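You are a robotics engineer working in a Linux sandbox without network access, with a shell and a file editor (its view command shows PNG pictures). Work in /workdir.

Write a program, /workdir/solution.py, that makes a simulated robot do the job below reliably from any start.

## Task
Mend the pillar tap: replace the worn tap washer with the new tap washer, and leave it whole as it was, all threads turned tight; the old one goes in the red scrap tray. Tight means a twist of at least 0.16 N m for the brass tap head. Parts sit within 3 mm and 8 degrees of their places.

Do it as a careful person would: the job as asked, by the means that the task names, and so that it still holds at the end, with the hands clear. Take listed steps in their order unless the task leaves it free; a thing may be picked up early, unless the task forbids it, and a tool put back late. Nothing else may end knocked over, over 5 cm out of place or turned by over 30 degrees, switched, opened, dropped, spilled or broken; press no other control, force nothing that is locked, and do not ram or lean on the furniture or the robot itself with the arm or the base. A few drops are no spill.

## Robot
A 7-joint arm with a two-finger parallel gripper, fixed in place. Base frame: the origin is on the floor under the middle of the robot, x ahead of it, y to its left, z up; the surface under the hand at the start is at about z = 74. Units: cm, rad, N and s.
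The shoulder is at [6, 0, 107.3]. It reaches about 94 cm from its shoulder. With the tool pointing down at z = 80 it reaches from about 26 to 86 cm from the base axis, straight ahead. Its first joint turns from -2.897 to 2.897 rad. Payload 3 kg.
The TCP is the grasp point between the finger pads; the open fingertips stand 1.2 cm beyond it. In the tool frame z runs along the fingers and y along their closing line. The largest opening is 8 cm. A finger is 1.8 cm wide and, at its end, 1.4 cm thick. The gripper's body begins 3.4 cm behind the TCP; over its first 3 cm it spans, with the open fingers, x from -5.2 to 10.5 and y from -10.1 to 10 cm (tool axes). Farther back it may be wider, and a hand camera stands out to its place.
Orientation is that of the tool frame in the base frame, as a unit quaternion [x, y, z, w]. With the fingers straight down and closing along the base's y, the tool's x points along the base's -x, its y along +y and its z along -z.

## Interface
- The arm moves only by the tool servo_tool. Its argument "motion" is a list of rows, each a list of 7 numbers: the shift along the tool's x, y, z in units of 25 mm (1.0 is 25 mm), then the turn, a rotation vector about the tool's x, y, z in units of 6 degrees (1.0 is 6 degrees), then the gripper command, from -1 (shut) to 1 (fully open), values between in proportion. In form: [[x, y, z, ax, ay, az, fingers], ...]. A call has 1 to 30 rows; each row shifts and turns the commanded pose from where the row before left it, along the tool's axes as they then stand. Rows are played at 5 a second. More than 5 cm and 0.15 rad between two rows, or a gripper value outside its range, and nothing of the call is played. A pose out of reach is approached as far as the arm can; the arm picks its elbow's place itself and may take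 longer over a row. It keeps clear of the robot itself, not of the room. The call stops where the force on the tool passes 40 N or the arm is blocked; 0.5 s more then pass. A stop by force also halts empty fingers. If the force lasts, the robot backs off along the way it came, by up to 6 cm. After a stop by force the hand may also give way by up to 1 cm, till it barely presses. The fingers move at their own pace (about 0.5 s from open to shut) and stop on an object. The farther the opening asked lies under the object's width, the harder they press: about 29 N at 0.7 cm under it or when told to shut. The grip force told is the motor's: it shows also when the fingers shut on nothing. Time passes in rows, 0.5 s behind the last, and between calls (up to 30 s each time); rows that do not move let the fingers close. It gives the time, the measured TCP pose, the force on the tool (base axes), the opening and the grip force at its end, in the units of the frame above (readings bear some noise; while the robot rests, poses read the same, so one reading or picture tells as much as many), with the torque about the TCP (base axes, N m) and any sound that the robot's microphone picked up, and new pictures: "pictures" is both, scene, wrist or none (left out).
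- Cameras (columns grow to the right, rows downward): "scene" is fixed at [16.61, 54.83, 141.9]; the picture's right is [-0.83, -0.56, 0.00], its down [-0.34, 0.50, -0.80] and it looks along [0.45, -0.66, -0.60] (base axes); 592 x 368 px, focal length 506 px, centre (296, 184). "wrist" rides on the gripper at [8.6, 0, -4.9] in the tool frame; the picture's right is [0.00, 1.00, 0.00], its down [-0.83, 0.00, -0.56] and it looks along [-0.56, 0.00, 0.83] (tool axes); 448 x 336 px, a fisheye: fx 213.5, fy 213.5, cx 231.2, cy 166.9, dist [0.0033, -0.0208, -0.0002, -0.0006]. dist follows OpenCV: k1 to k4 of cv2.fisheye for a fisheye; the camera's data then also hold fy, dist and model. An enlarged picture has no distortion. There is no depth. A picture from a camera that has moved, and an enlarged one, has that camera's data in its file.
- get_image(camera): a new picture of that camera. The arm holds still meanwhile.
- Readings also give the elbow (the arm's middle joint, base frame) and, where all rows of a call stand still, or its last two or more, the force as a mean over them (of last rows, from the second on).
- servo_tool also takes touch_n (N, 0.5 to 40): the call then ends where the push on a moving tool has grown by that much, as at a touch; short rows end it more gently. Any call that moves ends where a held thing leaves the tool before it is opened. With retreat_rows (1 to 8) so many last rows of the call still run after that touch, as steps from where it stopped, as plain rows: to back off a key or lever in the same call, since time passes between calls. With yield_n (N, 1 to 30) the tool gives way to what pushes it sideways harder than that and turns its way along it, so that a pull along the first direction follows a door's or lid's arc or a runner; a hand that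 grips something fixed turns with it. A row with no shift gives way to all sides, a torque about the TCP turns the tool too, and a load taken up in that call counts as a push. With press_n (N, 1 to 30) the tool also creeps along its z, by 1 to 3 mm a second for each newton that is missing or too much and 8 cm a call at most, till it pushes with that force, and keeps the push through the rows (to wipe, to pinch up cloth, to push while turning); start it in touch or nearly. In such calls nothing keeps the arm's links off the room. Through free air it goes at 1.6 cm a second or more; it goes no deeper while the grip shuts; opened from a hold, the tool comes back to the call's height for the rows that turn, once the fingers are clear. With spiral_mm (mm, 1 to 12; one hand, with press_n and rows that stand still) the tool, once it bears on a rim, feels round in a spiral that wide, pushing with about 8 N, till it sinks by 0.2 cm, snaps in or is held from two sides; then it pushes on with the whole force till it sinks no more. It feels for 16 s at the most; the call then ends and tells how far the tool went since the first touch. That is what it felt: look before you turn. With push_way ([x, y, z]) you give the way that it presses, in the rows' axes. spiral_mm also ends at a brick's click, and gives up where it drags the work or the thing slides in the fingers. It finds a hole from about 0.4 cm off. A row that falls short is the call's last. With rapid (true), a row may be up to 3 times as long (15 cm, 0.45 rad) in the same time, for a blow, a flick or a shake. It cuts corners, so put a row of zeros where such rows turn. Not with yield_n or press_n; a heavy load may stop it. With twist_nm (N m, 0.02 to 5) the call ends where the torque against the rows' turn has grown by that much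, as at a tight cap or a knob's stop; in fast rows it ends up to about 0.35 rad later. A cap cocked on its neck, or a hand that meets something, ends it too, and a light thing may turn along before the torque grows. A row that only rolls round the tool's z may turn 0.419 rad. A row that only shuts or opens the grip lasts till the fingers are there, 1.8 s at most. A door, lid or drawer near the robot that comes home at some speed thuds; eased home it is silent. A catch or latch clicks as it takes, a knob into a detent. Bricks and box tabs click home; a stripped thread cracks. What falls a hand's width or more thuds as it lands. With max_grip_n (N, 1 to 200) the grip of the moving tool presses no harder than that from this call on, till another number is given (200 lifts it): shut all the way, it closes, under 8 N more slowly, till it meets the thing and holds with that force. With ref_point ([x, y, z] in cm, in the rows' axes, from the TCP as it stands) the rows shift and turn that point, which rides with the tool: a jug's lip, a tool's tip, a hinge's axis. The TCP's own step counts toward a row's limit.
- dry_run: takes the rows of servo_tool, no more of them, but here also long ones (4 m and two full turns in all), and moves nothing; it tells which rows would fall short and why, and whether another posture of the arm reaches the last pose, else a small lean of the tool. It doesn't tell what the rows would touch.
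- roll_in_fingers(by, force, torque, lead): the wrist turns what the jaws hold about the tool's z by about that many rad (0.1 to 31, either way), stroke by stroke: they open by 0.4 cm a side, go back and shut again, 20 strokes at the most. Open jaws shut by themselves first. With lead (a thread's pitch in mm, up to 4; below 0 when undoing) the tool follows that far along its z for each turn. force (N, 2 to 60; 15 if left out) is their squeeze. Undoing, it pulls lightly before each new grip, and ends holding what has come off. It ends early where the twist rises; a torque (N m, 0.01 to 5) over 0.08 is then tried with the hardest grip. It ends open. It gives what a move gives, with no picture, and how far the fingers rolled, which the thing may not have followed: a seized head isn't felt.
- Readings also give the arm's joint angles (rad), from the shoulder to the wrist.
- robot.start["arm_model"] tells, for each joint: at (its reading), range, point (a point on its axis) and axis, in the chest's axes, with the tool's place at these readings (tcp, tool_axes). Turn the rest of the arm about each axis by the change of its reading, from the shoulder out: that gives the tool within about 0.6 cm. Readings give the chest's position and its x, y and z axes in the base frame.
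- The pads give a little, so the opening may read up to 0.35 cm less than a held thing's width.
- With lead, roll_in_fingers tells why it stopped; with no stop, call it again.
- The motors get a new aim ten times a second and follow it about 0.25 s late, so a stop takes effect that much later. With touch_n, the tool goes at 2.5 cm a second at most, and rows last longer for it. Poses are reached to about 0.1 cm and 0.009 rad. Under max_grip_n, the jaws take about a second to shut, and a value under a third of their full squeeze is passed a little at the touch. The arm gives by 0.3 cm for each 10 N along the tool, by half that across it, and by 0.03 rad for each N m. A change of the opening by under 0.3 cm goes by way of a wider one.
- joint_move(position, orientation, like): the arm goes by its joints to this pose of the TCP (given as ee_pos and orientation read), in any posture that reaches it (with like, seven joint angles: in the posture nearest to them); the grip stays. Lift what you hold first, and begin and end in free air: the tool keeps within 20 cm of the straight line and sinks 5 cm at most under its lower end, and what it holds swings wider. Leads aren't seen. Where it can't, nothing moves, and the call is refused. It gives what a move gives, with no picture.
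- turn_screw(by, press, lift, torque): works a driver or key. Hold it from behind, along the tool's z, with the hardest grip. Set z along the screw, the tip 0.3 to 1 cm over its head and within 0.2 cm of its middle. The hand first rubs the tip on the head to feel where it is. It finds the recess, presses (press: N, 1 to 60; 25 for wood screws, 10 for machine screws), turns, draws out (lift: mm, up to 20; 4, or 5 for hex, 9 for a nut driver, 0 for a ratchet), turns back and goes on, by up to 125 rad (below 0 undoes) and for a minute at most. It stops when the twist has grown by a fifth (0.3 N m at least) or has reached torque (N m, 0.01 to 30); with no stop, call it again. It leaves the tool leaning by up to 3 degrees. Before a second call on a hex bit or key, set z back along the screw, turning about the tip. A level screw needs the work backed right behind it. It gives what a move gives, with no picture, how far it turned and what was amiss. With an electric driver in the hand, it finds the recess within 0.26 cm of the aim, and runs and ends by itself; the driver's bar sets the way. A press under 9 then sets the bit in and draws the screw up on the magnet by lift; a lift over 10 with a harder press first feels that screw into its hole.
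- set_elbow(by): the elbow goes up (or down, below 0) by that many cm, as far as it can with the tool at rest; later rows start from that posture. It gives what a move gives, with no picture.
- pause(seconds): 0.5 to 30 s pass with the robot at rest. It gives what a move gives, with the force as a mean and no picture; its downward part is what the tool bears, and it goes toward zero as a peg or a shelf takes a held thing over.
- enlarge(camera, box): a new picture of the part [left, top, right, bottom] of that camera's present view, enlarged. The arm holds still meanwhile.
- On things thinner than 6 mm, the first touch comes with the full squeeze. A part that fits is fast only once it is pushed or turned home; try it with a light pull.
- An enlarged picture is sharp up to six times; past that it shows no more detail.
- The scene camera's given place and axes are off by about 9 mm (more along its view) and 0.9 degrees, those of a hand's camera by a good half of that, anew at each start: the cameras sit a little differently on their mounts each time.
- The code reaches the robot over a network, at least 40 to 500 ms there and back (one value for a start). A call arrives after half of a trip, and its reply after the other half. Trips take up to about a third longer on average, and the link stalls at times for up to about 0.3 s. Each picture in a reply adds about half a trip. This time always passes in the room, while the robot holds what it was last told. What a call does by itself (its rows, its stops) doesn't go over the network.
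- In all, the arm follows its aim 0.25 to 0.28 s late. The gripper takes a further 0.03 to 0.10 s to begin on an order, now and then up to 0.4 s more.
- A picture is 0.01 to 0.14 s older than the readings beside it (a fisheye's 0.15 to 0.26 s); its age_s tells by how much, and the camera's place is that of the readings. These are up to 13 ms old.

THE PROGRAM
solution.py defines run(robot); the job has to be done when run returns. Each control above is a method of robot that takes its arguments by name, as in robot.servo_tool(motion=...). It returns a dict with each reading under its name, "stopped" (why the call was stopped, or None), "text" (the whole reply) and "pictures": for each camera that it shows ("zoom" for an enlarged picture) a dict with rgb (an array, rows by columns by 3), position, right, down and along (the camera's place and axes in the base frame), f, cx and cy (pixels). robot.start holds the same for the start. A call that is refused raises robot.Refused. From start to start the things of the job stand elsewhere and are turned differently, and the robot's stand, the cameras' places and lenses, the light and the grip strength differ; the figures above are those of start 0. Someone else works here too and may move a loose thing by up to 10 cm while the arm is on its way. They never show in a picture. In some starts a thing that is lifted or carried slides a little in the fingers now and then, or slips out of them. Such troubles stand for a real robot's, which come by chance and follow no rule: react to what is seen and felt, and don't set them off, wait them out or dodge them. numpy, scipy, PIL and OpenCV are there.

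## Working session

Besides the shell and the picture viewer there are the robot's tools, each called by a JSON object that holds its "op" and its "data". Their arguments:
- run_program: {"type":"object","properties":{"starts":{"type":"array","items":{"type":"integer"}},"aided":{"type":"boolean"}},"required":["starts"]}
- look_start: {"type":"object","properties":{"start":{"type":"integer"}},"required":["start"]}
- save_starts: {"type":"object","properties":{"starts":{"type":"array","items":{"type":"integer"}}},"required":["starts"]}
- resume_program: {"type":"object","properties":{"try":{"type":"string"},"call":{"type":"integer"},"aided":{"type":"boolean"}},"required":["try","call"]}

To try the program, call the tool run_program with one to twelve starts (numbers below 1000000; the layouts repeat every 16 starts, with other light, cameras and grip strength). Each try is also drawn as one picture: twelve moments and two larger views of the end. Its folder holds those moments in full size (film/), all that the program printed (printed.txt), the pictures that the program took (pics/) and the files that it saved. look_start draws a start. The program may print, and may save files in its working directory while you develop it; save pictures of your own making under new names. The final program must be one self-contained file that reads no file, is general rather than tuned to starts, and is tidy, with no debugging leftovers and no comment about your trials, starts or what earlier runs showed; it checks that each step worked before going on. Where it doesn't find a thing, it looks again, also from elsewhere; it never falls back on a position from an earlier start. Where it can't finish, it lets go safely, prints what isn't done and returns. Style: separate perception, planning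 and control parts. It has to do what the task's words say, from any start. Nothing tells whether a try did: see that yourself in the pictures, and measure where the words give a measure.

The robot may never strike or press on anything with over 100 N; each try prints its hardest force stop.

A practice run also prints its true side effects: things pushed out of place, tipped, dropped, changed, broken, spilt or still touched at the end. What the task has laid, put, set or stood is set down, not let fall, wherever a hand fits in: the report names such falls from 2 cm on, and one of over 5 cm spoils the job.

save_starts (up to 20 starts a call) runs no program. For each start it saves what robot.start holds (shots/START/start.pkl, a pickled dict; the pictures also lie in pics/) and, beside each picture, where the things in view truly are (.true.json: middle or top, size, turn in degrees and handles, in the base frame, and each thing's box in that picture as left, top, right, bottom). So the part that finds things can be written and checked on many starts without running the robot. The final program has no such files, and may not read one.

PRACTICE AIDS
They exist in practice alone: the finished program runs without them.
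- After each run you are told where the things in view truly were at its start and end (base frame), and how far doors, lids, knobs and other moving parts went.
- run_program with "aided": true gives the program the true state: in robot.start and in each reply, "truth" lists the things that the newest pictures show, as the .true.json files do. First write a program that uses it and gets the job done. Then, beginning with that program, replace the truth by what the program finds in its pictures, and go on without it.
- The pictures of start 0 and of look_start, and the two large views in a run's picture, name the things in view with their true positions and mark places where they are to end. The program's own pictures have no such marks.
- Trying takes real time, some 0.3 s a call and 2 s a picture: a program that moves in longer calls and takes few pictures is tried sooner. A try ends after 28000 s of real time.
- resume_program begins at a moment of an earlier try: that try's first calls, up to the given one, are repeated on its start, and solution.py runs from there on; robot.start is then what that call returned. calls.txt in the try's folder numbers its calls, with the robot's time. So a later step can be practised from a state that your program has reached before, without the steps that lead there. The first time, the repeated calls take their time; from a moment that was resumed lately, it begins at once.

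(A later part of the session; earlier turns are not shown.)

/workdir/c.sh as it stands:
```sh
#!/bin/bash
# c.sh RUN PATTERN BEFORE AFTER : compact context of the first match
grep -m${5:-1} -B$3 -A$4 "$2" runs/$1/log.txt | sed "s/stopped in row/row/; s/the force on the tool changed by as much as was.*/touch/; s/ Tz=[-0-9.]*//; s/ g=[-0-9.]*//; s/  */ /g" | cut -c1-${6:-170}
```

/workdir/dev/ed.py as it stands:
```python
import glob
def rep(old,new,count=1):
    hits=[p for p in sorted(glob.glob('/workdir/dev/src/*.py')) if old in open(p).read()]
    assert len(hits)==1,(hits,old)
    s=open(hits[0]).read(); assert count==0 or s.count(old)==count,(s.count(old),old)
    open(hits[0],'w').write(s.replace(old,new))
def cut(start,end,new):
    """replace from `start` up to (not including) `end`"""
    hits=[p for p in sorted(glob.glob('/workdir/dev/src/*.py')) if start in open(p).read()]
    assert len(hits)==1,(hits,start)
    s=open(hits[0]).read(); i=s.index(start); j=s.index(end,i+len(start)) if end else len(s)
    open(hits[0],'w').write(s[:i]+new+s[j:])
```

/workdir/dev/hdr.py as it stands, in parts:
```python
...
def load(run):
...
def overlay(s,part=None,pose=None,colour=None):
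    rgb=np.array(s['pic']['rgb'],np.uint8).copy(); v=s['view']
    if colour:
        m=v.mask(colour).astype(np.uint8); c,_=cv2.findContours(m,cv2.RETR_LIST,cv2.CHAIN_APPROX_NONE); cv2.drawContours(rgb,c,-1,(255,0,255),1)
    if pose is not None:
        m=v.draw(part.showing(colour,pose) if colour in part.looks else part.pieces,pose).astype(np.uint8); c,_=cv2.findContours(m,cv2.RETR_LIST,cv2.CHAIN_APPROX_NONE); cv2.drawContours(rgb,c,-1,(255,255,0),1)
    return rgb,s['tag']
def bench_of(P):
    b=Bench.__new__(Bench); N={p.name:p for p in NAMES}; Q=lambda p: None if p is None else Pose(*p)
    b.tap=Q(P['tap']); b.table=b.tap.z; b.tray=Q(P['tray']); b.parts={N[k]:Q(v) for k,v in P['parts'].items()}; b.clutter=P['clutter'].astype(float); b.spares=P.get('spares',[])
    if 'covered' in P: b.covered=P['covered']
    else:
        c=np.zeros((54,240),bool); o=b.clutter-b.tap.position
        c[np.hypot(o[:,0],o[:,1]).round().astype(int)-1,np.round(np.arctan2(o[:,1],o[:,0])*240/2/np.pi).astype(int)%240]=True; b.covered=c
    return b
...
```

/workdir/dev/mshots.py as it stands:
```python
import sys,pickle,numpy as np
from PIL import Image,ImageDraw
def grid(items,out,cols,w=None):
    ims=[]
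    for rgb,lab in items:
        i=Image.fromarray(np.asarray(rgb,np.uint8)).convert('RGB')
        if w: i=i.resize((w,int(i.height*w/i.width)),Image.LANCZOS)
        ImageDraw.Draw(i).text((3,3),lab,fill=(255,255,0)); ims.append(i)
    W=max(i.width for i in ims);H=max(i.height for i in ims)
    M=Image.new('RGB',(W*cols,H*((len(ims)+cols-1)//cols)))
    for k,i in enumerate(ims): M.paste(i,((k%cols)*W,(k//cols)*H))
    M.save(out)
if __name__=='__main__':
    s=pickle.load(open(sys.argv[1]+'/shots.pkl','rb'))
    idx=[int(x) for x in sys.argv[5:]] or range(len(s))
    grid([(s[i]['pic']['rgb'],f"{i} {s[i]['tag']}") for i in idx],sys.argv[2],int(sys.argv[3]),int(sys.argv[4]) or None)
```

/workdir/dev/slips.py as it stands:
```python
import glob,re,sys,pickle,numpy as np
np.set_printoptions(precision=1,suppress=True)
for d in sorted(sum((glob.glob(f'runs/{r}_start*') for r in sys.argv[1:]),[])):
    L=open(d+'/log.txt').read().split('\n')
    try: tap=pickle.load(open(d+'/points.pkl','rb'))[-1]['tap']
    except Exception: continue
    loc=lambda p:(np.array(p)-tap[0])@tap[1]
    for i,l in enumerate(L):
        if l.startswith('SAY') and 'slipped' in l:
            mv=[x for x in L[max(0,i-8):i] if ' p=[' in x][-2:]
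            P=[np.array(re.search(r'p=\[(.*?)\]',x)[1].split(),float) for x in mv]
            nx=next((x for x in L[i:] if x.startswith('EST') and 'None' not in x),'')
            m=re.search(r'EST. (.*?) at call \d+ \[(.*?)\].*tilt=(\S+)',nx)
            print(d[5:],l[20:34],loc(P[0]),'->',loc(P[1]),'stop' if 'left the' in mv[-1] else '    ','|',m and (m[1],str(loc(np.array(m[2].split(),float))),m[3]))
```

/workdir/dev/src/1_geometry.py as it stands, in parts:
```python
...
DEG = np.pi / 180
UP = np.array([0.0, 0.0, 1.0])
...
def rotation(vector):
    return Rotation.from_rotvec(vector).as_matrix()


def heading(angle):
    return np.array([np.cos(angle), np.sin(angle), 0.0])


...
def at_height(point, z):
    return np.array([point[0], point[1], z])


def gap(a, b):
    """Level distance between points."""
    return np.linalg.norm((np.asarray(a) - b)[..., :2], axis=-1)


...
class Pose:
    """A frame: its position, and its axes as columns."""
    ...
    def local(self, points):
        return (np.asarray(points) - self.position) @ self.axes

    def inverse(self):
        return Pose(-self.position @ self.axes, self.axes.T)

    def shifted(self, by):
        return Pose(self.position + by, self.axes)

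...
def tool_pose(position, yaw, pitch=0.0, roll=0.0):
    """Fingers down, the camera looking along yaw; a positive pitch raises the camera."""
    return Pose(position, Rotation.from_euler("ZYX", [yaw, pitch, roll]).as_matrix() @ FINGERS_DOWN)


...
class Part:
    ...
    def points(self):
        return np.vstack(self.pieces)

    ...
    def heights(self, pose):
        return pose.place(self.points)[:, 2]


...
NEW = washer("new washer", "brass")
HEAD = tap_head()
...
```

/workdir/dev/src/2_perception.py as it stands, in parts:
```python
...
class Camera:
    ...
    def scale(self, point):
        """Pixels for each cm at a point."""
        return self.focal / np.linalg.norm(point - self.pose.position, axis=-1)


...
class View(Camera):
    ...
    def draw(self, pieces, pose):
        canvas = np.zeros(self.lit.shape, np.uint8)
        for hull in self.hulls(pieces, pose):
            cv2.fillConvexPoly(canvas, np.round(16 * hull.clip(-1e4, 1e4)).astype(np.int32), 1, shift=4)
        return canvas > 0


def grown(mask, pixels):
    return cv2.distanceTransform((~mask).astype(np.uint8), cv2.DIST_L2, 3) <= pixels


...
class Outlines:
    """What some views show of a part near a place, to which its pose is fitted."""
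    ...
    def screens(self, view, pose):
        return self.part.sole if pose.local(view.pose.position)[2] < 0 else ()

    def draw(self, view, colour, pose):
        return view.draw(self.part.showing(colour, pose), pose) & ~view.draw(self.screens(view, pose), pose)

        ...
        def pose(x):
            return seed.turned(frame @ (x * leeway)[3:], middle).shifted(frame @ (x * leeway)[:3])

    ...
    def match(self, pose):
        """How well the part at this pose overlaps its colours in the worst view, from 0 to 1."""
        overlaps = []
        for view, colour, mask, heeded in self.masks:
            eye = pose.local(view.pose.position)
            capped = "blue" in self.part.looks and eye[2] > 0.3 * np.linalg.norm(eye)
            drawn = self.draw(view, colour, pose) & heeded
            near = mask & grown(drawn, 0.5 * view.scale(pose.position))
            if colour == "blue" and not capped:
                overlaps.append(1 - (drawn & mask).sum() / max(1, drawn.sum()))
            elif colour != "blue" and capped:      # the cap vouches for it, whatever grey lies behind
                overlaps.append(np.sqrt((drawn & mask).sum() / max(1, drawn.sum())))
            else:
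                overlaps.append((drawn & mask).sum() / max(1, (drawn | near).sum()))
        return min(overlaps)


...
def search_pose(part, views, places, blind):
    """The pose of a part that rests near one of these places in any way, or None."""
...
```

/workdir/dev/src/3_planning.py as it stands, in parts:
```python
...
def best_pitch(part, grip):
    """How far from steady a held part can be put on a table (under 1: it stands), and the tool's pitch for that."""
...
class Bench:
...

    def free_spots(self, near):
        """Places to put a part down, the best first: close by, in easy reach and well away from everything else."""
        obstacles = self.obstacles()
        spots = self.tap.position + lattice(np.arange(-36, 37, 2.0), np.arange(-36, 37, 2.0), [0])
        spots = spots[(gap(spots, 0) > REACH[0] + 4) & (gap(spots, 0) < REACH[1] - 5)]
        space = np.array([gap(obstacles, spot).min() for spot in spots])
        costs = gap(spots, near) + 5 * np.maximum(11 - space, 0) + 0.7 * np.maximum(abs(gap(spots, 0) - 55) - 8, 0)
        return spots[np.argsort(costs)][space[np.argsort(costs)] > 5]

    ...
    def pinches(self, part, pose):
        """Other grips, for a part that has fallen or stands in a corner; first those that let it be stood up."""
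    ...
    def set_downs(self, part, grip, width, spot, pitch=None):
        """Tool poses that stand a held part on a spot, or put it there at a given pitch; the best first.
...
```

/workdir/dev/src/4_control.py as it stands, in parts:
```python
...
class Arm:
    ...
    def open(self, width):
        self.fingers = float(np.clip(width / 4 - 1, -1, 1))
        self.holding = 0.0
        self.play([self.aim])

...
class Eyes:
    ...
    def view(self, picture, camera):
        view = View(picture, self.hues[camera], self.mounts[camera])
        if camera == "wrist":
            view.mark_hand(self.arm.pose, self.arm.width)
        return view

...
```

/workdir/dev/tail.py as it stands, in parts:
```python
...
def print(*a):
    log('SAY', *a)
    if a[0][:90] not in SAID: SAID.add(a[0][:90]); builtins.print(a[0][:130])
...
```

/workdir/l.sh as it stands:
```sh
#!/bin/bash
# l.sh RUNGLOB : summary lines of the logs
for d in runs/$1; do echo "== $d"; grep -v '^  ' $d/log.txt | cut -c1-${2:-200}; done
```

{"op": "run_program", "data": {"starts": [40,49,51,52,53,54,55,56,57,58,59,60], "aided": true}}

```text
start 40: the program ran to its end; ended at 968 s after 761 calls; force stops 0; side effects: none; picture: runs/032_start40/film.png
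truly, at the start (base frame, cm): new tap washer middle [41.3, 54.6, 75.7], turned 171.0 degrees; brass tap head middle [51.5, 50.1, 85.1], turned -45.0 degrees; cross handle middle [51.5, 50.1, 88.2], turned -45.0 degrees; scrap tray top [49.2, 35.3, 74.4], turned -40.0 degrees; red scrap tray middle [49.2, 35.3, 74.9], turned -40.0 degrees
truly, at the end (base frame, cm): brass tap head middle [51.5, 50.1, 85.1], turned 16.0 degrees; cross handle middle [51.5, 50.1, 88.2], turned -45.0 degrees; worn tap washer middle [49.1, 35.3, 76.1], turned -54.0 degrees; scrap tray top [49.2, 35.3, 74.4], turned -40.0 degrees; red scrap tray middle [49.2, 35.3, 74.9], turned -40.0 degrees; tap leaflet middle [64.1, 60.4, 87.3], turned -50.0 degrees; trap body middle [76.2, 27.4, 77.6], turned 45.0 degrees; red seal middle [68.8, 18.6, 74.6], turned -45.0 degrees
While trying to take the head out: the part slipped out of the fingers
While trying to put the new washer in: the part slipped out of the fingers
While trying to put the new washer in: the new washer has moved
While trying to screw the head in tight: the fingers didn't shut on the tap head
While trying to screw the head in tight: the part slipped out of the fingers
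While trying to screw the head in tight: the part slid in the fingers
The tap is mended.

start 49: the program ran to its end; ended at 1266 s after 911 calls; force stops 0; side effects: none; picture: runs/032_start49/film.png
truly, at the start (base frame, cm): new tap washer middle [62.8, 23.5, 75.7], turned -51.0 degrees; brass tap head middle [66.8, 14.0, 85.1], turned -90.0 degrees; cross handle middle [66.8, 14.0, 88.2], turned -90.0 degrees; scrap tray top [61.9, -5.3, 74.4], turned -117.0 degrees
truly, at the end (base frame, cm): brass tap head middle [66.8, 14.0, 85.1], turned -28.0 degrees; cross handle middle [66.8, 14.0, 88.2], turned -89.0 degrees; worn tap washer middle [61.8, -5.0, 76.1], turned -85.0 degrees; scrap tray top [61.9, -5.3, 74.4], turned -117.0 degrees; red scrap tray middle [61.9, -5.3, 74.9], turned -117.0 degrees; trap body middle [68.2, -19.5, 77.6], turned 0.0 degrees; red seal middle [56.8, -20.5, 74.6], turned -90.0 degrees; tap leaflet middle [86.8, 4.2, 87.3], turned -86.0 degrees; black sealing ring middle [57.8, -30.0, 75.2], turned -90.0 degrees; trap bottom middle [67.8, -30.0, 76.6], turned -90.0 degrees; seal rest middle [57.8, -30.0, 74.5], turned -90.0 degrees
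While trying to take the head out: the part slipped out of the fingers
While trying to put the new washer in: the new washer has moved
While trying to put the new washer in: the part slipped out of the fingers
The tap is mended.

start 51: the program ran to its end; ended at 763 s after 547 calls; force stops 0; side effects: none; picture: runs/032_start51/film.png
truly, at the start (base frame, cm): new tap washer middle [45.3, 54.3, 75.7], turned 79.0 degrees; brass tap head middle [58.5, 57.1, 85.1], turned -45.0 degrees; cross handle middle [58.5, 57.1, 88.2], turned -45.0 degrees; scrap tray top [53.7, 37.7, 74.4], turned -59.0 degrees
truly, at the end (base frame, cm): brass tap head middle [58.5, 57.1, 85.1], turned -47.0 degrees; cross handle middle [58.5, 57.1, 88.2], turned -136.0 degrees; worn tap washer middle [53.6, 37.8, 76.1], turned -55.0 degrees; scrap tray top [53.7, 37.7, 74.4], turned -59.0 degrees; red scrap tray middle [53.7, 37.7, 74.9], turned -59.0 degrees; red seal middle [75.9, 25.7, 74.6], turned -45.0 degrees; trap body middle [83.3, 34.5, 77.6], turned 45.0 degrees
While trying to take the handle off: the part slid in the fingers
While trying to take the handle off: the part slipped out of the fingers
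While trying to screw the head in tight: the tap head has moved
While trying to push the handle on: the part slipped out of the fingers
The tap is mended.

start 52: the program ran to its end; ended at 562 s after 430 calls; force stops 0; side effects: none; picture: runs/032_start52/film.png
truly, at the start (base frame, cm): new tap washer middle [45.9, 43.9, 75.7], turned -61.0 degrees; brass tap head middle [47.9, 53.6, 85.1], turned -45.0 degrees; cross handle middle [47.9, 53.6, 88.2], turned -45.0 degrees; scrap tray top [61.6, 43.3, 74.4], turned -49.0 degrees; red seal middle [65.3, 22.1, 74.6], turned -45.0 degrees; black sealing ring middle [72.7, 16.1, 75.2], turned -45.0 degrees; seal rest middle [72.7, 16.1, 74.5], turned -45.0 degrees
truly, at the end (base frame, cm): brass tap head middle [47.9, 53.6, 85.1], turned -45.0 degrees; cross handle middle [47.9, 53.6, 88.2], turned -45.0 degrees; worn tap washer middle [61.4, 43.4, 76.1], turned 35.0 degrees; scrap tray top [61.6, 43.3, 74.4], turned -49.0 degrees; red scrap tray middle [61.6, 43.3, 74.9], turned -49.0 degrees; trap body middle [72.6, 30.9, 77.6], turned 45.0 degrees; red seal middle [65.3, 22.1, 74.6], turned -45.0 degrees; tap leaflet middle [57.9, 74.1, 87.3], turned -40.0 degrees; trap bottom middle [79.8, 23.2, 76.6], turned -45.0 degrees; black sealing ring middle [72.7, 16.1, 75.2], turned -45.0 degrees; seal rest middle [72.7, 16.1, 74.5], turned -45.0 degrees
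The tap is mended.

start 53: the program ran to its end; ended at 597 s after 431 calls; force stops 0; side effects: none; picture: runs/032_start53/film.png
truly, at the start (base frame, cm): new tap washer middle [77.5, 23.4, 75.7], turned -39.0 degrees; brass tap head middle [66.8, 34.0, 85.1], turned -90.0 degrees; cross handle middle [66.8, 34.0, 88.2], turned -90.0 degrees; scrap tray top [47.5, 28.6, 74.4], turned 103.0 degrees; black sealing ring middle [57.8, -10.0, 75.2], turned -90.0 degrees; seal rest middle [57.8, -10.0, 74.5], turned -90.0 degrees; red seal middle [56.8, -0.5, 74.6], turned -90.0 degrees; trap body middle [68.2, 0.5, 77.6], turned 0.0 degrees; trap bottom middle [67.8, -10.0, 76.6], turned -90.0 degrees
truly, at the end (base frame, cm): brass tap head middle [66.8, 34.0, 85.1], turned -90.0 degrees; cross handle middle [66.8, 34.0, 88.2], turned -90.0 degrees; worn tap washer middle [47.5, 28.7, 76.1], turned -87.0 degrees; scrap tray top [47.5, 28.7, 74.4], turned 103.0 degrees; red scrap tray middle [47.5, 28.7, 74.9], turned 103.0 degrees; red seal middle [56.8, -0.5, 74.6], turned -90.0 degrees; trap body middle [68.2, 0.5, 77.6], turned 0.0 degrees
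The tap is mended.

start 54: the program ran to its end; ended at 531 s after 402 calls; force stops 0; side effects: none; picture: runs/032_start54/film.png
truly, at the start (base frame, cm): new tap washer middle [38.4, 61.8, 75.7], turned -128.0 degrees; brass tap head middle [47.9, 67.7, 85.1], turned -45.0 degrees; cross handle middle [47.9, 67.7, 88.2], turned -45.0 degrees; scrap tray top [44.2, 47.5, 74.4], turned -23.0 degrees
truly, at the end (base frame, cm): brass tap head middle [47.9, 67.7, 85.1], turned -44.0 degrees; cross handle middle [47.9, 67.7, 88.2], turned -45.0 degrees; worn tap washer middle [44.2, 47.5, 76.1], turned -53.0 degrees; scrap tray top [44.2, 47.4, 74.4], turned -23.0 degrees; red scrap tray middle [44.2, 47.4, 74.9], turned -23.0 degrees; red seal middle [65.3, 36.3, 74.6], turned -45.0 degrees; trap body middle [72.6, 45.1, 77.6], turned 45.0 degrees
The tap is mended.

start 55: the program ran to its end; ended at 650 s after 419 calls; force stops 0; side effects: none; picture: runs/032_start55/film.png
truly, at the start (base frame, cm): new tap washer middle [53.0, 17.7, 75.7], turned -16.0 degrees; brass tap head middle [66.8, 9.0, 85.1], turned -90.0 degrees; cross handle middle [66.8, 9.0, 88.2], turned -90.0 degrees; scrap tray top [49.8, 1.2, 74.4], turned -117.0 degrees; red scrap tray middle [49.8, 1.2, 74.9], turned -117.0 degrees; red seal middle [56.8, -25.5, 74.6], turned -90.0 degrees
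truly, at the end (base frame, cm): brass tap head middle [66.8, 9.0, 85.1], turned -89.0 degrees; cross handle middle [66.8, 9.0, 88.2], turned -90.0 degrees; worn tap washer middle [49.9, 1.4, 76.1], turned -98.0 degrees; scrap tray top [49.8, 1.2, 74.4], turned -117.0 degrees; red scrap tray middle [49.8, 1.2, 74.9], turned -117.0 degrees; red seal middle [56.8, -25.5, 74.6], turned -90.0 degrees; trap body middle [68.2, -24.5, 77.6], turned 0.0 degrees
The tap is mended.

start 56: the program ran to its end; ended at 828 s after 596 calls; force stops 0; side effects: none; picture: runs/032_start56/film.png
truly, at the start (base frame, cm): new tap washer middle [41.3, 54.6, 75.7], turned 171.0 degrees; brass tap head middle [51.5, 50.1, 85.1], turned -45.0 degrees; cross handle middle [51.5, 50.1, 88.2], turned -45.0 degrees; scrap tray top [49.2, 35.3, 74.4], turned -40.0 degrees; red scrap tray middle [49.2, 35.3, 74.9], turned -40.0 degrees
truly, at the end (base frame, cm): brass tap head middle [51.5, 50.1, 85.1], turned -45.0 degrees; cross handle middle [51.5, 50.1, 88.2], turned -45.0 degrees; worn tap washer middle [49.2, 35.3, 76.1], turned -54.0 degrees; scrap tray top [49.2, 35.3, 74.4], turned -40.0 degrees; red scrap tray middle [49.2, 35.3, 74.9], turned -40.0 degrees; tap leaflet middle [64.1, 60.4, 87.3], turned -50.0 degrees; trap body middle [76.2, 27.4, 77.6], turned 45.0 degrees; red seal middle [68.8, 18.6, 74.6], turned -45.0 degrees
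While trying to screw the head in tight: the part slipped out of the fingers
While trying to screw the head in tight: the part slid in the fingers
The tap is mended.

start 57: the program ran to its end; ended at 559 s after 434 calls; force stops 0; side effects: none; picture: runs/032_start57/film.png
truly, at the start (base frame, cm): new tap washer middle [27.9, 49.4, 75.7], turned 52.0 degrees; brass tap head middle [47.9, 53.6, 85.1], turned -45.0 degrees; cross handle middle [47.9, 53.6, 88.2], turned -45.0 degrees; scrap tray top [47.5, 36.7, 74.4], turned -63.0 degrees; red seal middle [65.3, 22.1, 74.6], turned -45.0 degrees; red scrap tray middle [47.5, 36.7, 74.9], turned -63.0 degrees; black sealing ring middle [72.7, 16.1, 75.2], turned -45.0 degrees; seal rest middle [72.7, 16.1, 74.5], turned -45.0 degrees; trap body middle [72.6, 30.9, 77.6], turned 45.0 degrees
truly, at the end (base frame, cm): brass tap head middle [47.9, 53.6, 85.1], turned -45.0 degrees; cross handle middle [47.9, 53.6, 88.2], turned -45.0 degrees; worn tap washer middle [47.5, 36.8, 76.1], turned -55.0 degrees; scrap tray top [47.6, 36.7, 74.4], turned -63.0 degrees; red scrap tray middle [47.6, 36.7, 74.9], turned -63.0 degrees; trap body middle [72.6, 30.9, 77.6], turned 45.0 degrees; red seal middle [65.3, 22.1, 74.6], turned -45.0 degrees; tap leaflet middle [70.3, 65.0, 87.3], turned -43.0 degrees
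The tap is mended.

start 58: the program ran to its end; ended at 734 s after 571 calls; force stops 0; side effects: none; picture: runs/032_start58/film.png
truly, at the start (base frame, cm): new tap washer middle [34.7, 62.3, 75.7], turned -127.0 degrees; brass tap head middle [51.5, 57.1, 85.1], turned -45.0 degrees; cross handle middle [51.5, 57.1, 88.2], turned -45.0 degrees; scrap tray top [54.0, 39.6, 74.4], turned -64.0 degrees
truly, at the end (base frame, cm): brass tap head middle [51.5, 57.1, 85.1], turned -106.0 degrees; cross handle middle [51.5, 57.1, 88.2], turned -45.0 degrees; worn tap washer middle [53.8, 39.8, 76.1], turned -67.0 degrees; scrap tray top [54.0, 39.6, 74.4], turned -64.0 degrees; red scrap tray middle [54.0, 39.6, 74.9], turned -64.0 degrees; trap body middle [76.2, 34.5, 77.6], turned 45.0 degrees; red seal middle [68.8, 25.7, 74.6], turned -45.0 degrees; black sealing ring middle [76.2, 19.7, 75.2], turned -45.0 degrees; seal rest middle [76.2, 19.7, 74.5], turned -45.0 degrees; tap leaflet middle [64.6, 73.1, 87.3], turned -51.0 degrees; trap bottom middle [83.3, 26.7, 76.6], turned -45.0 degrees
While trying to take the head out: the part slipped out of the fingers
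While trying to screw the head in tight: the part slipped out of the fingers
While trying to push the handle on: the part slipped out of the fingers
The tap is mended.

start 59: the program ran to its end; ended at 630 s after 432 calls; force stops 0; side effects: none; picture: runs/032_start59/film.png
truly, at the start (base frame, cm): new tap washer middle [25.8, 68.1, 75.7], turned 27.0 degrees; brass tap head middle [47.9, 60.7, 85.1], turned -45.0 degrees; cross handle middle [47.9, 60.7, 88.2], turned -45.0 degrees; scrap tray top [54.4, 40.1, 74.4], turned -54.0 degrees
truly, at the end (base frame, cm): brass tap head middle [47.9, 60.7, 85.1], turned -46.0 degrees; cross handle middle [47.9, 60.7, 88.2], turned -46.0 degrees; worn tap washer middle [54.4, 40.2, 76.1], turned -68.0 degrees; scrap tray top [54.4, 40.2, 74.4], turned -54.0 degrees; red scrap tray middle [54.4, 40.2, 74.9], turned -54.0 degrees; trap body middle [72.6, 38.0, 77.6], turned 45.0 degrees; red seal middle [65.3, 29.2, 74.6], turned -45.0 degrees; black sealing ring middle [72.7, 23.2, 75.2], turned -45.0 degrees; seal rest middle [72.7, 23.2, 74.5], turned -45.0 degrees; trap bottom middle [79.8, 30.3, 76.6], turned -45.0 degrees
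The tap is mended.

start 60: the program ran to its end; ended at 541 s after 404 calls; force stops 0; side effects: none; picture: runs/032_start60/film.png
truly, at the start (base frame, cm): new tap washer middle [49.5, 66.8, 75.7], turned 49.0 degrees; brass tap head middle [51.5, 57.1, 85.1], turned -45.0 degrees; cross handle middle [51.5, 57.1, 88.2], turned -45.0 degrees; scrap tray top [64.0, 42.4, 74.4], turned -31.0 degrees
truly, at the end (base frame, cm): brass tap head middle [51.5, 57.1, 85.1], turned -44.0 degrees; cross handle middle [51.5, 57.1, 88.2], turned -45.0 degrees; worn tap washer middle [63.8, 42.5, 76.1], turned -14.0 degrees; scrap tray top [64.0, 42.4, 74.4], turned -31.0 degrees; red scrap tray middle [64.0, 42.4, 74.9], turned -31.0 degrees; trap body middle [76.2, 34.5, 77.6], turned 45.0 degrees; red seal middle [68.8, 25.7, 74.6], turned -45.0 degrees; trap bottom middle [83.3, 26.7, 76.6], turned -45.0 degrees; tap leaflet middle [65.0, 72.4, 87.3], turned -44.0 degrees; black sealing ring middle [76.2, 19.7, 75.2], turned -45.0 degrees; seal rest middle [76.2, 19.7, 74.5], turned -45.0 degrees
The tap is mended.
```

```bash
cd /workdir; cp -r dev/src dev/src_032; python dev/slips.py 032 | cut -c1-150; bash l.sh 032_start49 150 | awk '/STEP put the new/{f=1} /STEP screw/{f=0} f' | grep -v "^STEP" | sed 's/ at call//; s/While trying to put the new washer in//; s/ old err.*match/ m/' | head -70
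```

```text
032_start40 take the head  [-21.5 -12.3  10.7] -> [-21.5 -12.3   7. ] stop | ('tap head', '[-24.7  -5.6   0.7]', '43.6/45')
032_start40 put the new wa [-10.5  -3.7   4.9] -> [-10.4  -3.8  14.6] stop | ('new washer', '[-8.7 -5.1  1.3]', '108.5/105')
032_start40 put the new wa [-22.1 -17.8   4.4] -> [-22.2 -17.8   4. ] stop | ('new washer', '[-21.8 -18.7   1.4]', '107.7/105')
032_start40 screw the head [-23.9  -2.5  11.6] -> [-24.   -2.6  11.5] stop | ('tap head', '[-17.7   1.5   2. ]', '103.0/103')
032_start40 screw the head [-18.4  -3.1   1.6] -> [-18.4  -3.1   3.3]      | ('tap head', '[-14.3  -0.5   2. ]', '102.3/103')
032_start40 screw the head [-28.5 -16.5   4.6] -> [-28.5 -16.3  16.3] stop | ('tap head', '[-29.  -16.1  -0. ]', '0.2/0')
032_start49 take the head  [-0.  -0.1 15.8] -> [-13.6 -16.4  15.8] stop | ('tap head', '[-13.  -15.8  -0. ]', '0.5/0')
032_start49 put the new wa [-4.4 -9.3  4.8] -> [-4.3 -9.5 15. ] stop | ('new washer', '[-6.3 -9.2  1.4]', '108.5/105')
032_start49 put the new wa [-18.8  -1.4   3.2] -> [-18.8  -1.7  10.1] stop | ('new washer', '[-17.1   1.5   1.4]', '108.2/105')
032_start49 put the new wa [-15.6  -1.   10. ] -> [-20.3  -5.7  10.1] stop | ('new washer', '[-7.4 -5.4  1.4]', '113.1/105')
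032_start49 put the new wa [-22.1  -7.3   4.9] -> [-22.1  -7.3  14.7] stop | ('new washer', '[-24.7  -6.8   1.4]', '108.2/105')
032_start51 take the handl [ 0.  -0.  17.7] -> [ -6.8 -24.3  17.6]      | ('handle', '[ -7.8 -13.2   1.8]', '178.3/180')
032_start51 push the handl [-10.1 -14.1   3. ] -> [-10.1 -14.2  12. ] stop | ('handle', '[ -9.5 -15.9   1.8]', '179.2/180')
032_start51 push the handl [ -6.9 -16.1   3.1] -> [ -7.  -16.2  17.3] stop | ('handle', '[ -8.5 -16.6  -0. ]', '0.0/0')
032_start56 screw the head [-21.6 -12.3  16.3] -> [-10.5  -6.1  16.2] stop | ('tap head', '[-15.  -15.    2.1]', '104.7/103')
032_start56 screw the head [-13.1 -14.    8.8] -> [-13.1 -13.9   9.2] stop | ('tap head', '[-20.9 -13.2   2. ]', '103.6/103')
032_start56 screw the head [-27.  -17.8   4.6] -> [-27.  -17.7  16.2] stop | ('tap head', '[-26.9 -18.    1. ]', '53.0/54')
032_start58 take the head  [ 0.1 -0.  14.5] -> [ 0.1  0.  15.8] stop | ('tap head', '[ -0.3 -33.5   2.1]', '104.1/103')
032_start58 screw the head [ -4.5 -31.3  16.1] -> [ -2.2 -15.3  16.3] stop | ('tap head', '[  3.8 -18.6   2. ]', '103.0/103')
032_start58 push the handl [ -4.1 -15.6   1.6] -> [ -4.1 -15.5   3.2] stop | ('handle', '[ -4.5 -15.4   0. ]', '0.0/0')
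ESTt new washer 232 [62.85 23.59 74.09] err=[0.05 0.09 0.09] tilt=0.3/0 dyaw=-4.4 match=0.94 0.2s
SAY : the new washer has moved
ESTt new washer 246 None  match=0.00 0.0s
ESTs new washer 246 None  match=0.00 0.4s
ESTs new washer 254 [57.62 18.74 74.09] err=[0.01 0.13 0.09] tilt=0.3/0 dyaw=-3.8 match=0.94 2.1s
SAY : the part slipped out of the fingers
ESTs new washer 284 [57.82 20.69 75.48] err=[-0.07  0.12  0.14] tilt=108.5/105 dyaw=3.0 match=0.73 2.5s
GRAB open 3.8 new washer at [-0.21  0.21  0.78] angles [105.   0.   0.] then [ 2.01 -5.  ]
ESTs new washer 322 [63.59 31.83 75.5 ] err=[-0.04  0.09  0.16] tilt=108.7/105 dyaw=-3.7 match=0.77 3.2s
PINCH new washer at [-1.02  0.01  2.46] angles [204.29 -25.     0.  ] then [ 0.74 60.  ]
SAY : the part slipped out of the fingers
ESTs new washer 359 [68.87 31.08 75.42] err=[-0.11  0.04  0.09] tilt=108.2/105 dyaw=0.6 match=0.89 1.9s
PINCH new washer at [-1.07 -0.01  2.45] angles [ 31.23 -25.     0.  ] then [ 0.72 60.  ]
SAY : the part slipped out of the fingers
ESTs new washer 390 [61.69 21.66 75.49] err=[0.04 0.1  0.02] tilt=113.1/105 dyaw=2.4 match=0.76 2.5s
GRAB open 4.0 new washer at [-0.27  0.11  0.79] angles [-60.   0.   0.] then [  2.01 -10.  ]
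ESTs new washer 423 [63.62 31.74 75.47] err=[-0.04  0.12  0.12] tilt=108.6/105 dyaw=-0.9 match=0.80 1.9s
PINCH new washer at [-1.04  0.1   2.45] angles [197.12 -25.     0.  ] then [ 0.74 60.  ]
GRIP new washer 451 shift=[0. 0. 0.] swing=[0. 0. 0.] new err=[-0.13  0.09  0.04] tilt=23.5/19 dyaw=-4.4 old err=[-0.13  0.09  0.04] tilt=23.5
ESTs new washer 469 [60.27 36.48 74.04] err=[-0.03  0.08  0.04] tilt=0.2/0 dyaw=5.1 match=0.94 1.5s
SAY : the part slipped out of the fingers
ESTs new washer 499 [60.84 39.02 75.43] err=[-0.02  0.1   0.09] tilt=108.2/105 dyaw=-4.9 match=0.74 1.9s
SAY : the new washer has moved
ESTt new washer 520 None  match=0.79 0.3s
ESTs new washer 520 [60.84 38.96 75.43] err=[ 0.02 -0.01  0.  ] tilt=111.7/105 dyaw=-5.0 match=0.79 1.6s
GRIP new washer 537 shift=[0. 0. 0.] swing=[0. 0. 0.] new err=[-0.03  0.11 -0.02] tilt=104.3/97 dyaw=1.7 old err=[-0.03  0.11 -0.02] tilt=104.
ESTs new washer 553 [53.32 40.78 75.43] err=[ 0.08  0.05 -0.02] tilt=112.3/105 dyaw=7.0 match=0.75 1.5s
SAY : the new washer has moved
ESTt new washer 577 [53.31 40.84 75.44] err=[-0.02  0.14  0.14] tilt=107.2/105 dyaw=3.5 match=0.87 0.3s
SAY : the new washer has moved
ESTt new washer 597 [53.34 40.84 75.39] err=[0.02 0.13 0.05] tilt=108.6/105 dyaw=2.6 match=0.89 0.2s
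GRIP new washer 612 shift=[0. 0. 0.] swing=[0. 0. 0.] new err=[-0.04  0.12 -0.  ] tilt=106.1/101 dyaw=-0.9 old err=[-0.04  0.12 -0.  ] tilt=10
ESTs new washer 628 [45.62 40.61 75.42] err=[0.02 0.13 0.01] tilt=110.9/104 dyaw=-0.4 match=0.78 2.1s
SAY : the new washer has moved
ESTt new washer 650 [45.59 40.64 75.37] err=[-0.06  0.18  0.05] tilt=107.9/104 dyaw=-2.6 match=0.90 0.3s
GRIP new washer 667 shift=[0. 0. 0.] swing=[0. 0. 0.] new err=[-0.03  0.17  0.  ] tilt=105.7/102 dyaw=-3.8 old err=[-0.03  0.17  0.  ] tilt=10
ESTs new washer 683 [39.66 36.55 75.34] err=[0.   0.18 0.03] tilt=107.6/104 dyaw=1.9 match=0.83 1.9s
PINCH new washer at [-1.04 -0.03  2.07] angles [118.14  40.    -0.  ] then [  0.94 -37.5 ]
GRIP new washer 705 shift=[0. 0. 0.] swing=[0. 0. 0.] new err=[-0.02  0.01  0.1 ] tilt=30.2/27 dyaw=0.8 old err=[-0.02  0.01  0.1 ] tilt=30.2/
ESTs new washer 721 [39.18 37.25 74.07] err=[-0.02  0.05  0.07] tilt=0.3/0 dyaw=1.0 match=0.94 1.6s
GRIP new washer 742 shift=[0. 0. 0.] swing=[0. 0. 0.] new err=[0.07 0.02 0.12] tilt=0.2/0 dyaw=-5.1 old err=[0.07 0.02 0.12] tilt=0.2/0 dyaw=-
ESTt new washer 757 [66.68 14.12 81.25] err=[-0.02  0.03  0.05] tilt=0.4/0 dyaw=-2.6 match=0.97 0.1s
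```

```bash
cd /workdir && bash l.sh 032_start40 250 | awk '/STEP screw/{f=1} /STEP push/{f=0} f' | grep -v "^STEP\|new washer" | sed 's/ at call//; s/While trying to screw the head in tight//; s/ old err.*match/ m/' | head -40; bash c.sh 032_start40 "didn't shut" 7 1; bash c.sh 032_start51 "slid in" 4 12
```

```text
ESTt tap head 371 [29.81 63.27 74.79] err=[0.06 0.14 0.03] tilt=43.6/45 dyaw=3.4 match=0.95 0.5s
PINCH tap head at [ 0.   -0.    4.05] angles [29.9  0.   0. ] then [  0.05 -42.5 ]
SAY : the fingers didn't shut on the tap head
ESTt tap head 402 [29.79 63.26 74.79] err=[0.07 0.1  0.08] tilt=45.1/46 dyaw=4.0 match=0.95 0.8s
PINCH tap head at [-0.    0.    4.65] angles [31.35  0.    0.  ] then [  0. -45.]
SAY : the part slipped out of the fingers
ESTs tap head 437 [39.86 63.5  76.05] err=[ 0.15  0.18 -0.05] tilt=103.0/103 dyaw=0.2 match=0.97 3.4s
PINCH tap head at [-0.46 -0.26  3.93] angles [ 40.79 -25.     0.  ] then [  2. -25.]
GRIP tap head 465 shift=[0. 0. 0.] swing=[0. 0. 0.] new err=[-0.22  0.06 -0.  ] tilt=102.8/103 dyaw=0.4 m=0.98 0.7s
ESTs tap head 481 [40.51 59.4  75.99] err=[-0.01  0.15 -0.03] tilt=101.6/103 dyaw=-19.3 match=0.95 3.2s
PINCH tap head at [-0.52  0.32  4.53] angles [-16.27 -25.     0.  ] then [ 0.08 75.  ]
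SAY : the part slipped out of the fingers
ESTs tap head 507 [40.9  59.7  76.02] err=[-0.05  0.07 -0.04] tilt=102.3/103 dyaw=1.6 match=0.94 3.3s
PINCH tap head at [-0.52  0.14  3.93] angles [-12.89 -34.     0.  ] then [ 0.04 67.5 ]
GRIP tap head 540 shift=[0. 0. 0.] swing=[0. 0. 0.] new err=[-0.07  0.05  0.45] tilt=1.0/2 dyaw=-12.5 m=0.93 0.4s
ESTt tap head 554 [19.63 58.12 74.07] err=[0.02 0.1  0.07] tilt=0.4/0 dyaw=-1.7 match=0.98 0.3s
SAY : the part slid in the fingers
GRIP tap head 569 shift=[-0.    0.    1.49] swing=[-0. -0.  0.] new err=[-0.04 -0.04  0.06] tilt=0.2/0 dyaw=-0.5 m=0.95 0.6s
GRIP tap head 575 shift=[0. 0. 0.] swing=[0. 0. 0.] new err=[-0.04  0.02  0.04] tilt=0.2/1 dyaw=-0.7 m=0.94 0.6s
ESTt tap head 589 [19.56 58.18 74.07] err=[0.06 0.06 0.07] tilt=0.3/0 dyaw=-0.2 match=0.98 0.2s
SAY : the part slipped out of the fingers
ESTs tap head 621 [19.45 58.69 74.05] err=[0.03 0.09 0.05] tilt=0.2/0 dyaw=-0.6 match=0.97 2.2s
GRIP tap head 645 shift=[0. 0. 0.] swing=[0. 0. 0.] new err=[0.02 0.08 0.  ] tilt=0.3/0 dyaw=-0.6 m=0.97 0.6s
ESTt tap head 714 [51.53 50.14 82.08] err=[0.02 0.04 0.08] tilt=0.2/0 dyaw=-0.3 match=0.98 0.3s
 387 n=1 p=[32.19 64.63 81.48] a=[30.1 0.1 0.1] F=[-1.0, -0.2, 0.2] w=3.58 
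 388 n=10 {'touch_n': 5} p=[32.26 64.65 77.62] a=[30.1 0.1 0.1] F=[0.5, -0.4, 0.0] w=3.58 
 389 n=1 p=[32.25 64.64 77.62] a=[30.1 0.1 0.1] F=[0.4, -0.1, 0.1] w=3.58 
 390 n=1 p=[32.27 64.64 77.72] a=[29.7 0.2 -0.4] F=[0.9, 0.6, -0.4] w=3.58 
 still 0.96
 393 n=3 {'max_grip_n': 60} p=[32.27 64.62 77.72] a=[29.5 0.2 -0.4] F=[0.8, -0.7, -0.8] w=2.94 
 394 n=1 p=[32.22 64.62 77.69] a=[29.7 0.1 0.1] F=[-0.2, -0.4, 0.5] w=4.33 
SAY While trying to screw the head in tight: the fingers didn't shut on the tap head
STEP screw the head in tight POINT call=394 t=498.3
 66 n=5 p=[58.7 57.2 90.25] a=[90.1 -0.2 0.2] F=[-0.3, 0.1, -0.5] w=3.04 heard: pop
 67 n=2 p=[58.62 57.14 91.77] a=[90.1 -0.2 0.2] F=[0.0, 0.0, -0.7] w=3.04 
 68 dry every row is in reach
 69 n=11 p=[36.43 45.17 91.68] a=[65.9 -0.3 0.1] F=[0.4, -0.2, -0.2] w=1.5 heard: thud
SAY While trying to take the handle off: the part slid in the fingers
STEP take the handle off POINT call=69 t=79.5
SAY While trying to take the handle off: the part slipped out of the fingers
STEP take the handle off POINT call=70 t=80.6
 71 n=11 p=[36.42 45.16 91.69] a=[65.8 -0.3 0.1] F=[-0.2, 0.5, -0.1] w=0.01 row 1: the held thing left the tool; the commanded pose is 
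 72 n=11 p=[34.5 45.51 91.79] a=[-8.8 -0.2 0.1] F=[-0.4, 0.1, -1.3] w=0.01 
 73 n=2 p=[34.61 45.65 86.97] a=[-8.6 0. 0.1] F=[-0.3, -0.4, 1.1] w=0.01 
 74 n=1 p=[34.59 45.64 86.98] a=[-8.6 0. 0. ] F=[-0.8, -0.1, 0.2] w=7.99 
 76 n=3 p=[40.93 53.54 87.12] a=[-8.6 0.1 -0.2] F=[-0.7, 0.2, -0.1] w=7.99 
 79 n=13 p=[42.62 51.38 87.08] a=[81.2 -0. -0.3] F=[-1.1, 0.4, 0.1] w=7.99 
ESTs handle at call 81 [43.7 53.67 75.85] err=[0.09 0.04 0. ] tilt=178.3/180 dyaw=-0.2 match=0.79 2.1s
STEP take the head out POINT call=81 t=94.3
 82 n=2 p=[42.63 51.29 91.74] a=[81.1 -0. -0.2] F=[-1.6, -0.7, 0.5] w=7.99 
```

```bash
cd /workdir && awk '/ESTs new washer at call 499/{f=1} /call 705/{f=0} f' runs/032_start49/log.txt | grep "dry\|still\|max_grip" | cut -c1-130 | uniq -f1 -c | head -40; python - <<'E'
exec(open('dev/hdr.py').read())
S,P=load('032_start49'); b=bench_of(P)
ims=[]
for s in S:
    if 'zoom' in s['tag'] and (s['call'] in range(279,300) or s['call'] in range(494,530) or s['call'] in range(548,572)):
        ims.append(overlay(s,None,None,'brass'))
grid(ims[:15],'/tmp/a.png',5,260)
E
```

```text
      1   500 dry every row is in reach
      1   still 0.74
      1   still 0.22
      1   521 dry every row is in reach
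      1   531 n=3 {'max_grip_n': 20} p=[61.4  41.14 75.42] a=[75.7  0.1 -0.2] F=[-0.7, 0.6, -0.2] Tz=-0.04 w=0.81 g=28.0 
      3   533 dry every row is in reach
      1   still 0.64
      1   still 0.23
      1   578 dry every row is in reach
      1   still 0.75
      1   still 0.24
      1   598 dry every row is in reach
      1   606 n=3 {'max_grip_n': 20} p=[52.65 42.56 75.38] a=[112.6  -0.1   0.1] F=[-0.1, 1.1, -1.0] Tz=-0.03 w=0.76 g=29.2 
      3   608 dry every row is in reach
      1   still 0.72
      1   still 0.29
      1   651 dry every row is in reach
      1   661 n=3 {'max_grip_n': 20} p=[44.67 42.33 75.38] a=[117.5  -0.1   0.1] F=[-0.3, -0.4, 0.1] Tz=0.04 w=0.8 g=26.1 
      3   663 dry every row is in reach
      2   still 0.90
      1   699 n=3 {'max_grip_n': 20} p=[38.54 38.61 75.77] a=[118.2  40.   -0.1] F=[-0.4, 0.2, 0.4] Tz=0.0 w=0.78 g=28.9 
      1   701 dry every row is in reach
```

View /tmp/a.png

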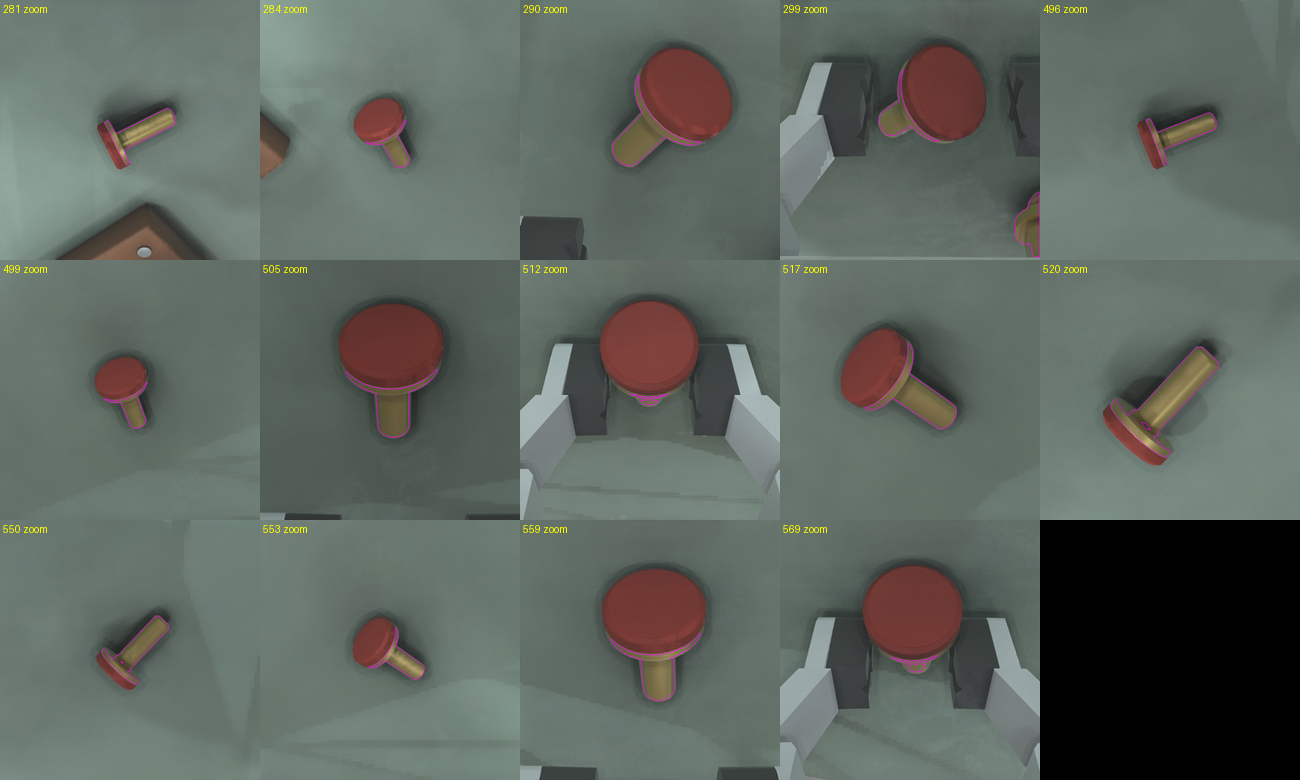

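```bash
cd /workdir && python - <<'E'
import sys; sys.path.insert(0,'dev')
from ed import *
rep('''            drawn = self.draw(view, colour, pose) & heeded
            near = mask & grown(drawn, 0.5 * view.scale(pose.position))
''','''            sole = view.draw(self.screens(view, pose), pose) & heeded
            drawn = self.draw(view, colour, pose) & heeded | sole
            if sole.any():
                mask = mask | sole & ~view.mask("table")
            near = mask & grown(drawn, 0.5 * view.scale(pose.position))
''')
rep('''    def free_spots(self, near):''','''    def free_spots(self, near, wanted):''')
rep('5 * np.maximum(11 - space, 0)','5 * np.maximum(wanted - space, 0)')
E
python - <<'E'
exec(open('dev/hdr.py').read())
S,P=load('032_start49'); b=bench_of(P); V={s['call']:s['view'] for s in S}
for pair,near in (((281,284),[57.8,20,75]),((496,499),[61,40,75]),((550,553),[53,42,75])):
    views=[V[c] for c in pair]; p=search_pose(NEW,views,[at_height(near,74.05)],[]); o=Outlines(NEW,views,p.place(NEW.middle),NEW.size+.7)
    print(p.position,p.tilt/DEG,o.match(p))
    if pair[0]==496: print('still',[Outlines(NEW,[V[c]],p.place(NEW.middle),NEW.size+.5).match(p) for c in (505,512)])
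E
cat > dev/mc2.py <<'E'
exec(open('dev/hdr.py').read())
from multiprocessing import Pool
import collections
runs=sorted(glob.glob('runs/030_start*'))
def one(a):
    run,seed=a; rng=np.random.default_rng(seed)
    P=pickle.load(open(run+'/points.pkl','rb')); part=[HEAD,NEW][seed%2]
    b=bench_of([p for p in P if ('screw' if part is HEAD else 'put the new') in p['step']][0]); b.parts.pop(part,None)
    place=b.tap.place(heading(rng.uniform(-3.3,0.1))*rng.uniform(8,20))
    axes=rotation([0,part.fallen[0],0]); pose=Pose([0,0,0],axes); pose=pose.shifted(-part.heights(pose).min()*UP)
    grip=tool_pose(pose.place(part.rods[0].points[0])+0.3*UP,np.pi*rng.integers(2)).inverse()@pose
    out=[]
    for wanted in (11,15,19):
        spots=b.free_spots(place,wanted); spot=spots[gap(spots,place)>7][0]
        t=b.set_downs(part,grip,1.0,spot)
        g=b.pinches(part,t[0]@grip) if t else []
        out.append((bool(g) and best_pitch(part,g[0].tool.inverse()@t[0]@grip)[0]<1,b.tap.local(spot)[1],gap(spot,place)))
    return out
with Pool(2) as p: R=np.array(p.map(one,[(runs[i%12],i//12+100*(i%12)) for i in range(72)]),float)
print(R.mean(0))
E
time python dev/mc2.py
```

```text
[57.82 20.69 75.49] 108.48493296856246 0.9289222373806275
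[60.84 39.02 75.42] 108.16640016674302 0.9298388189083029
still [np.float64(0.9362819676881837), np.float64(0.9499735437009957)]
[53.32 40.78 75.43] 112.28904371023637 0.8955340820057456
[[  0.96 -18.38  14.11]
 [  0.93 -22.14  19.24]
 [  0.96 -22.67  22.07]]
real	0m54.821s
user	1m43.665s
sys	0m2.114s
```

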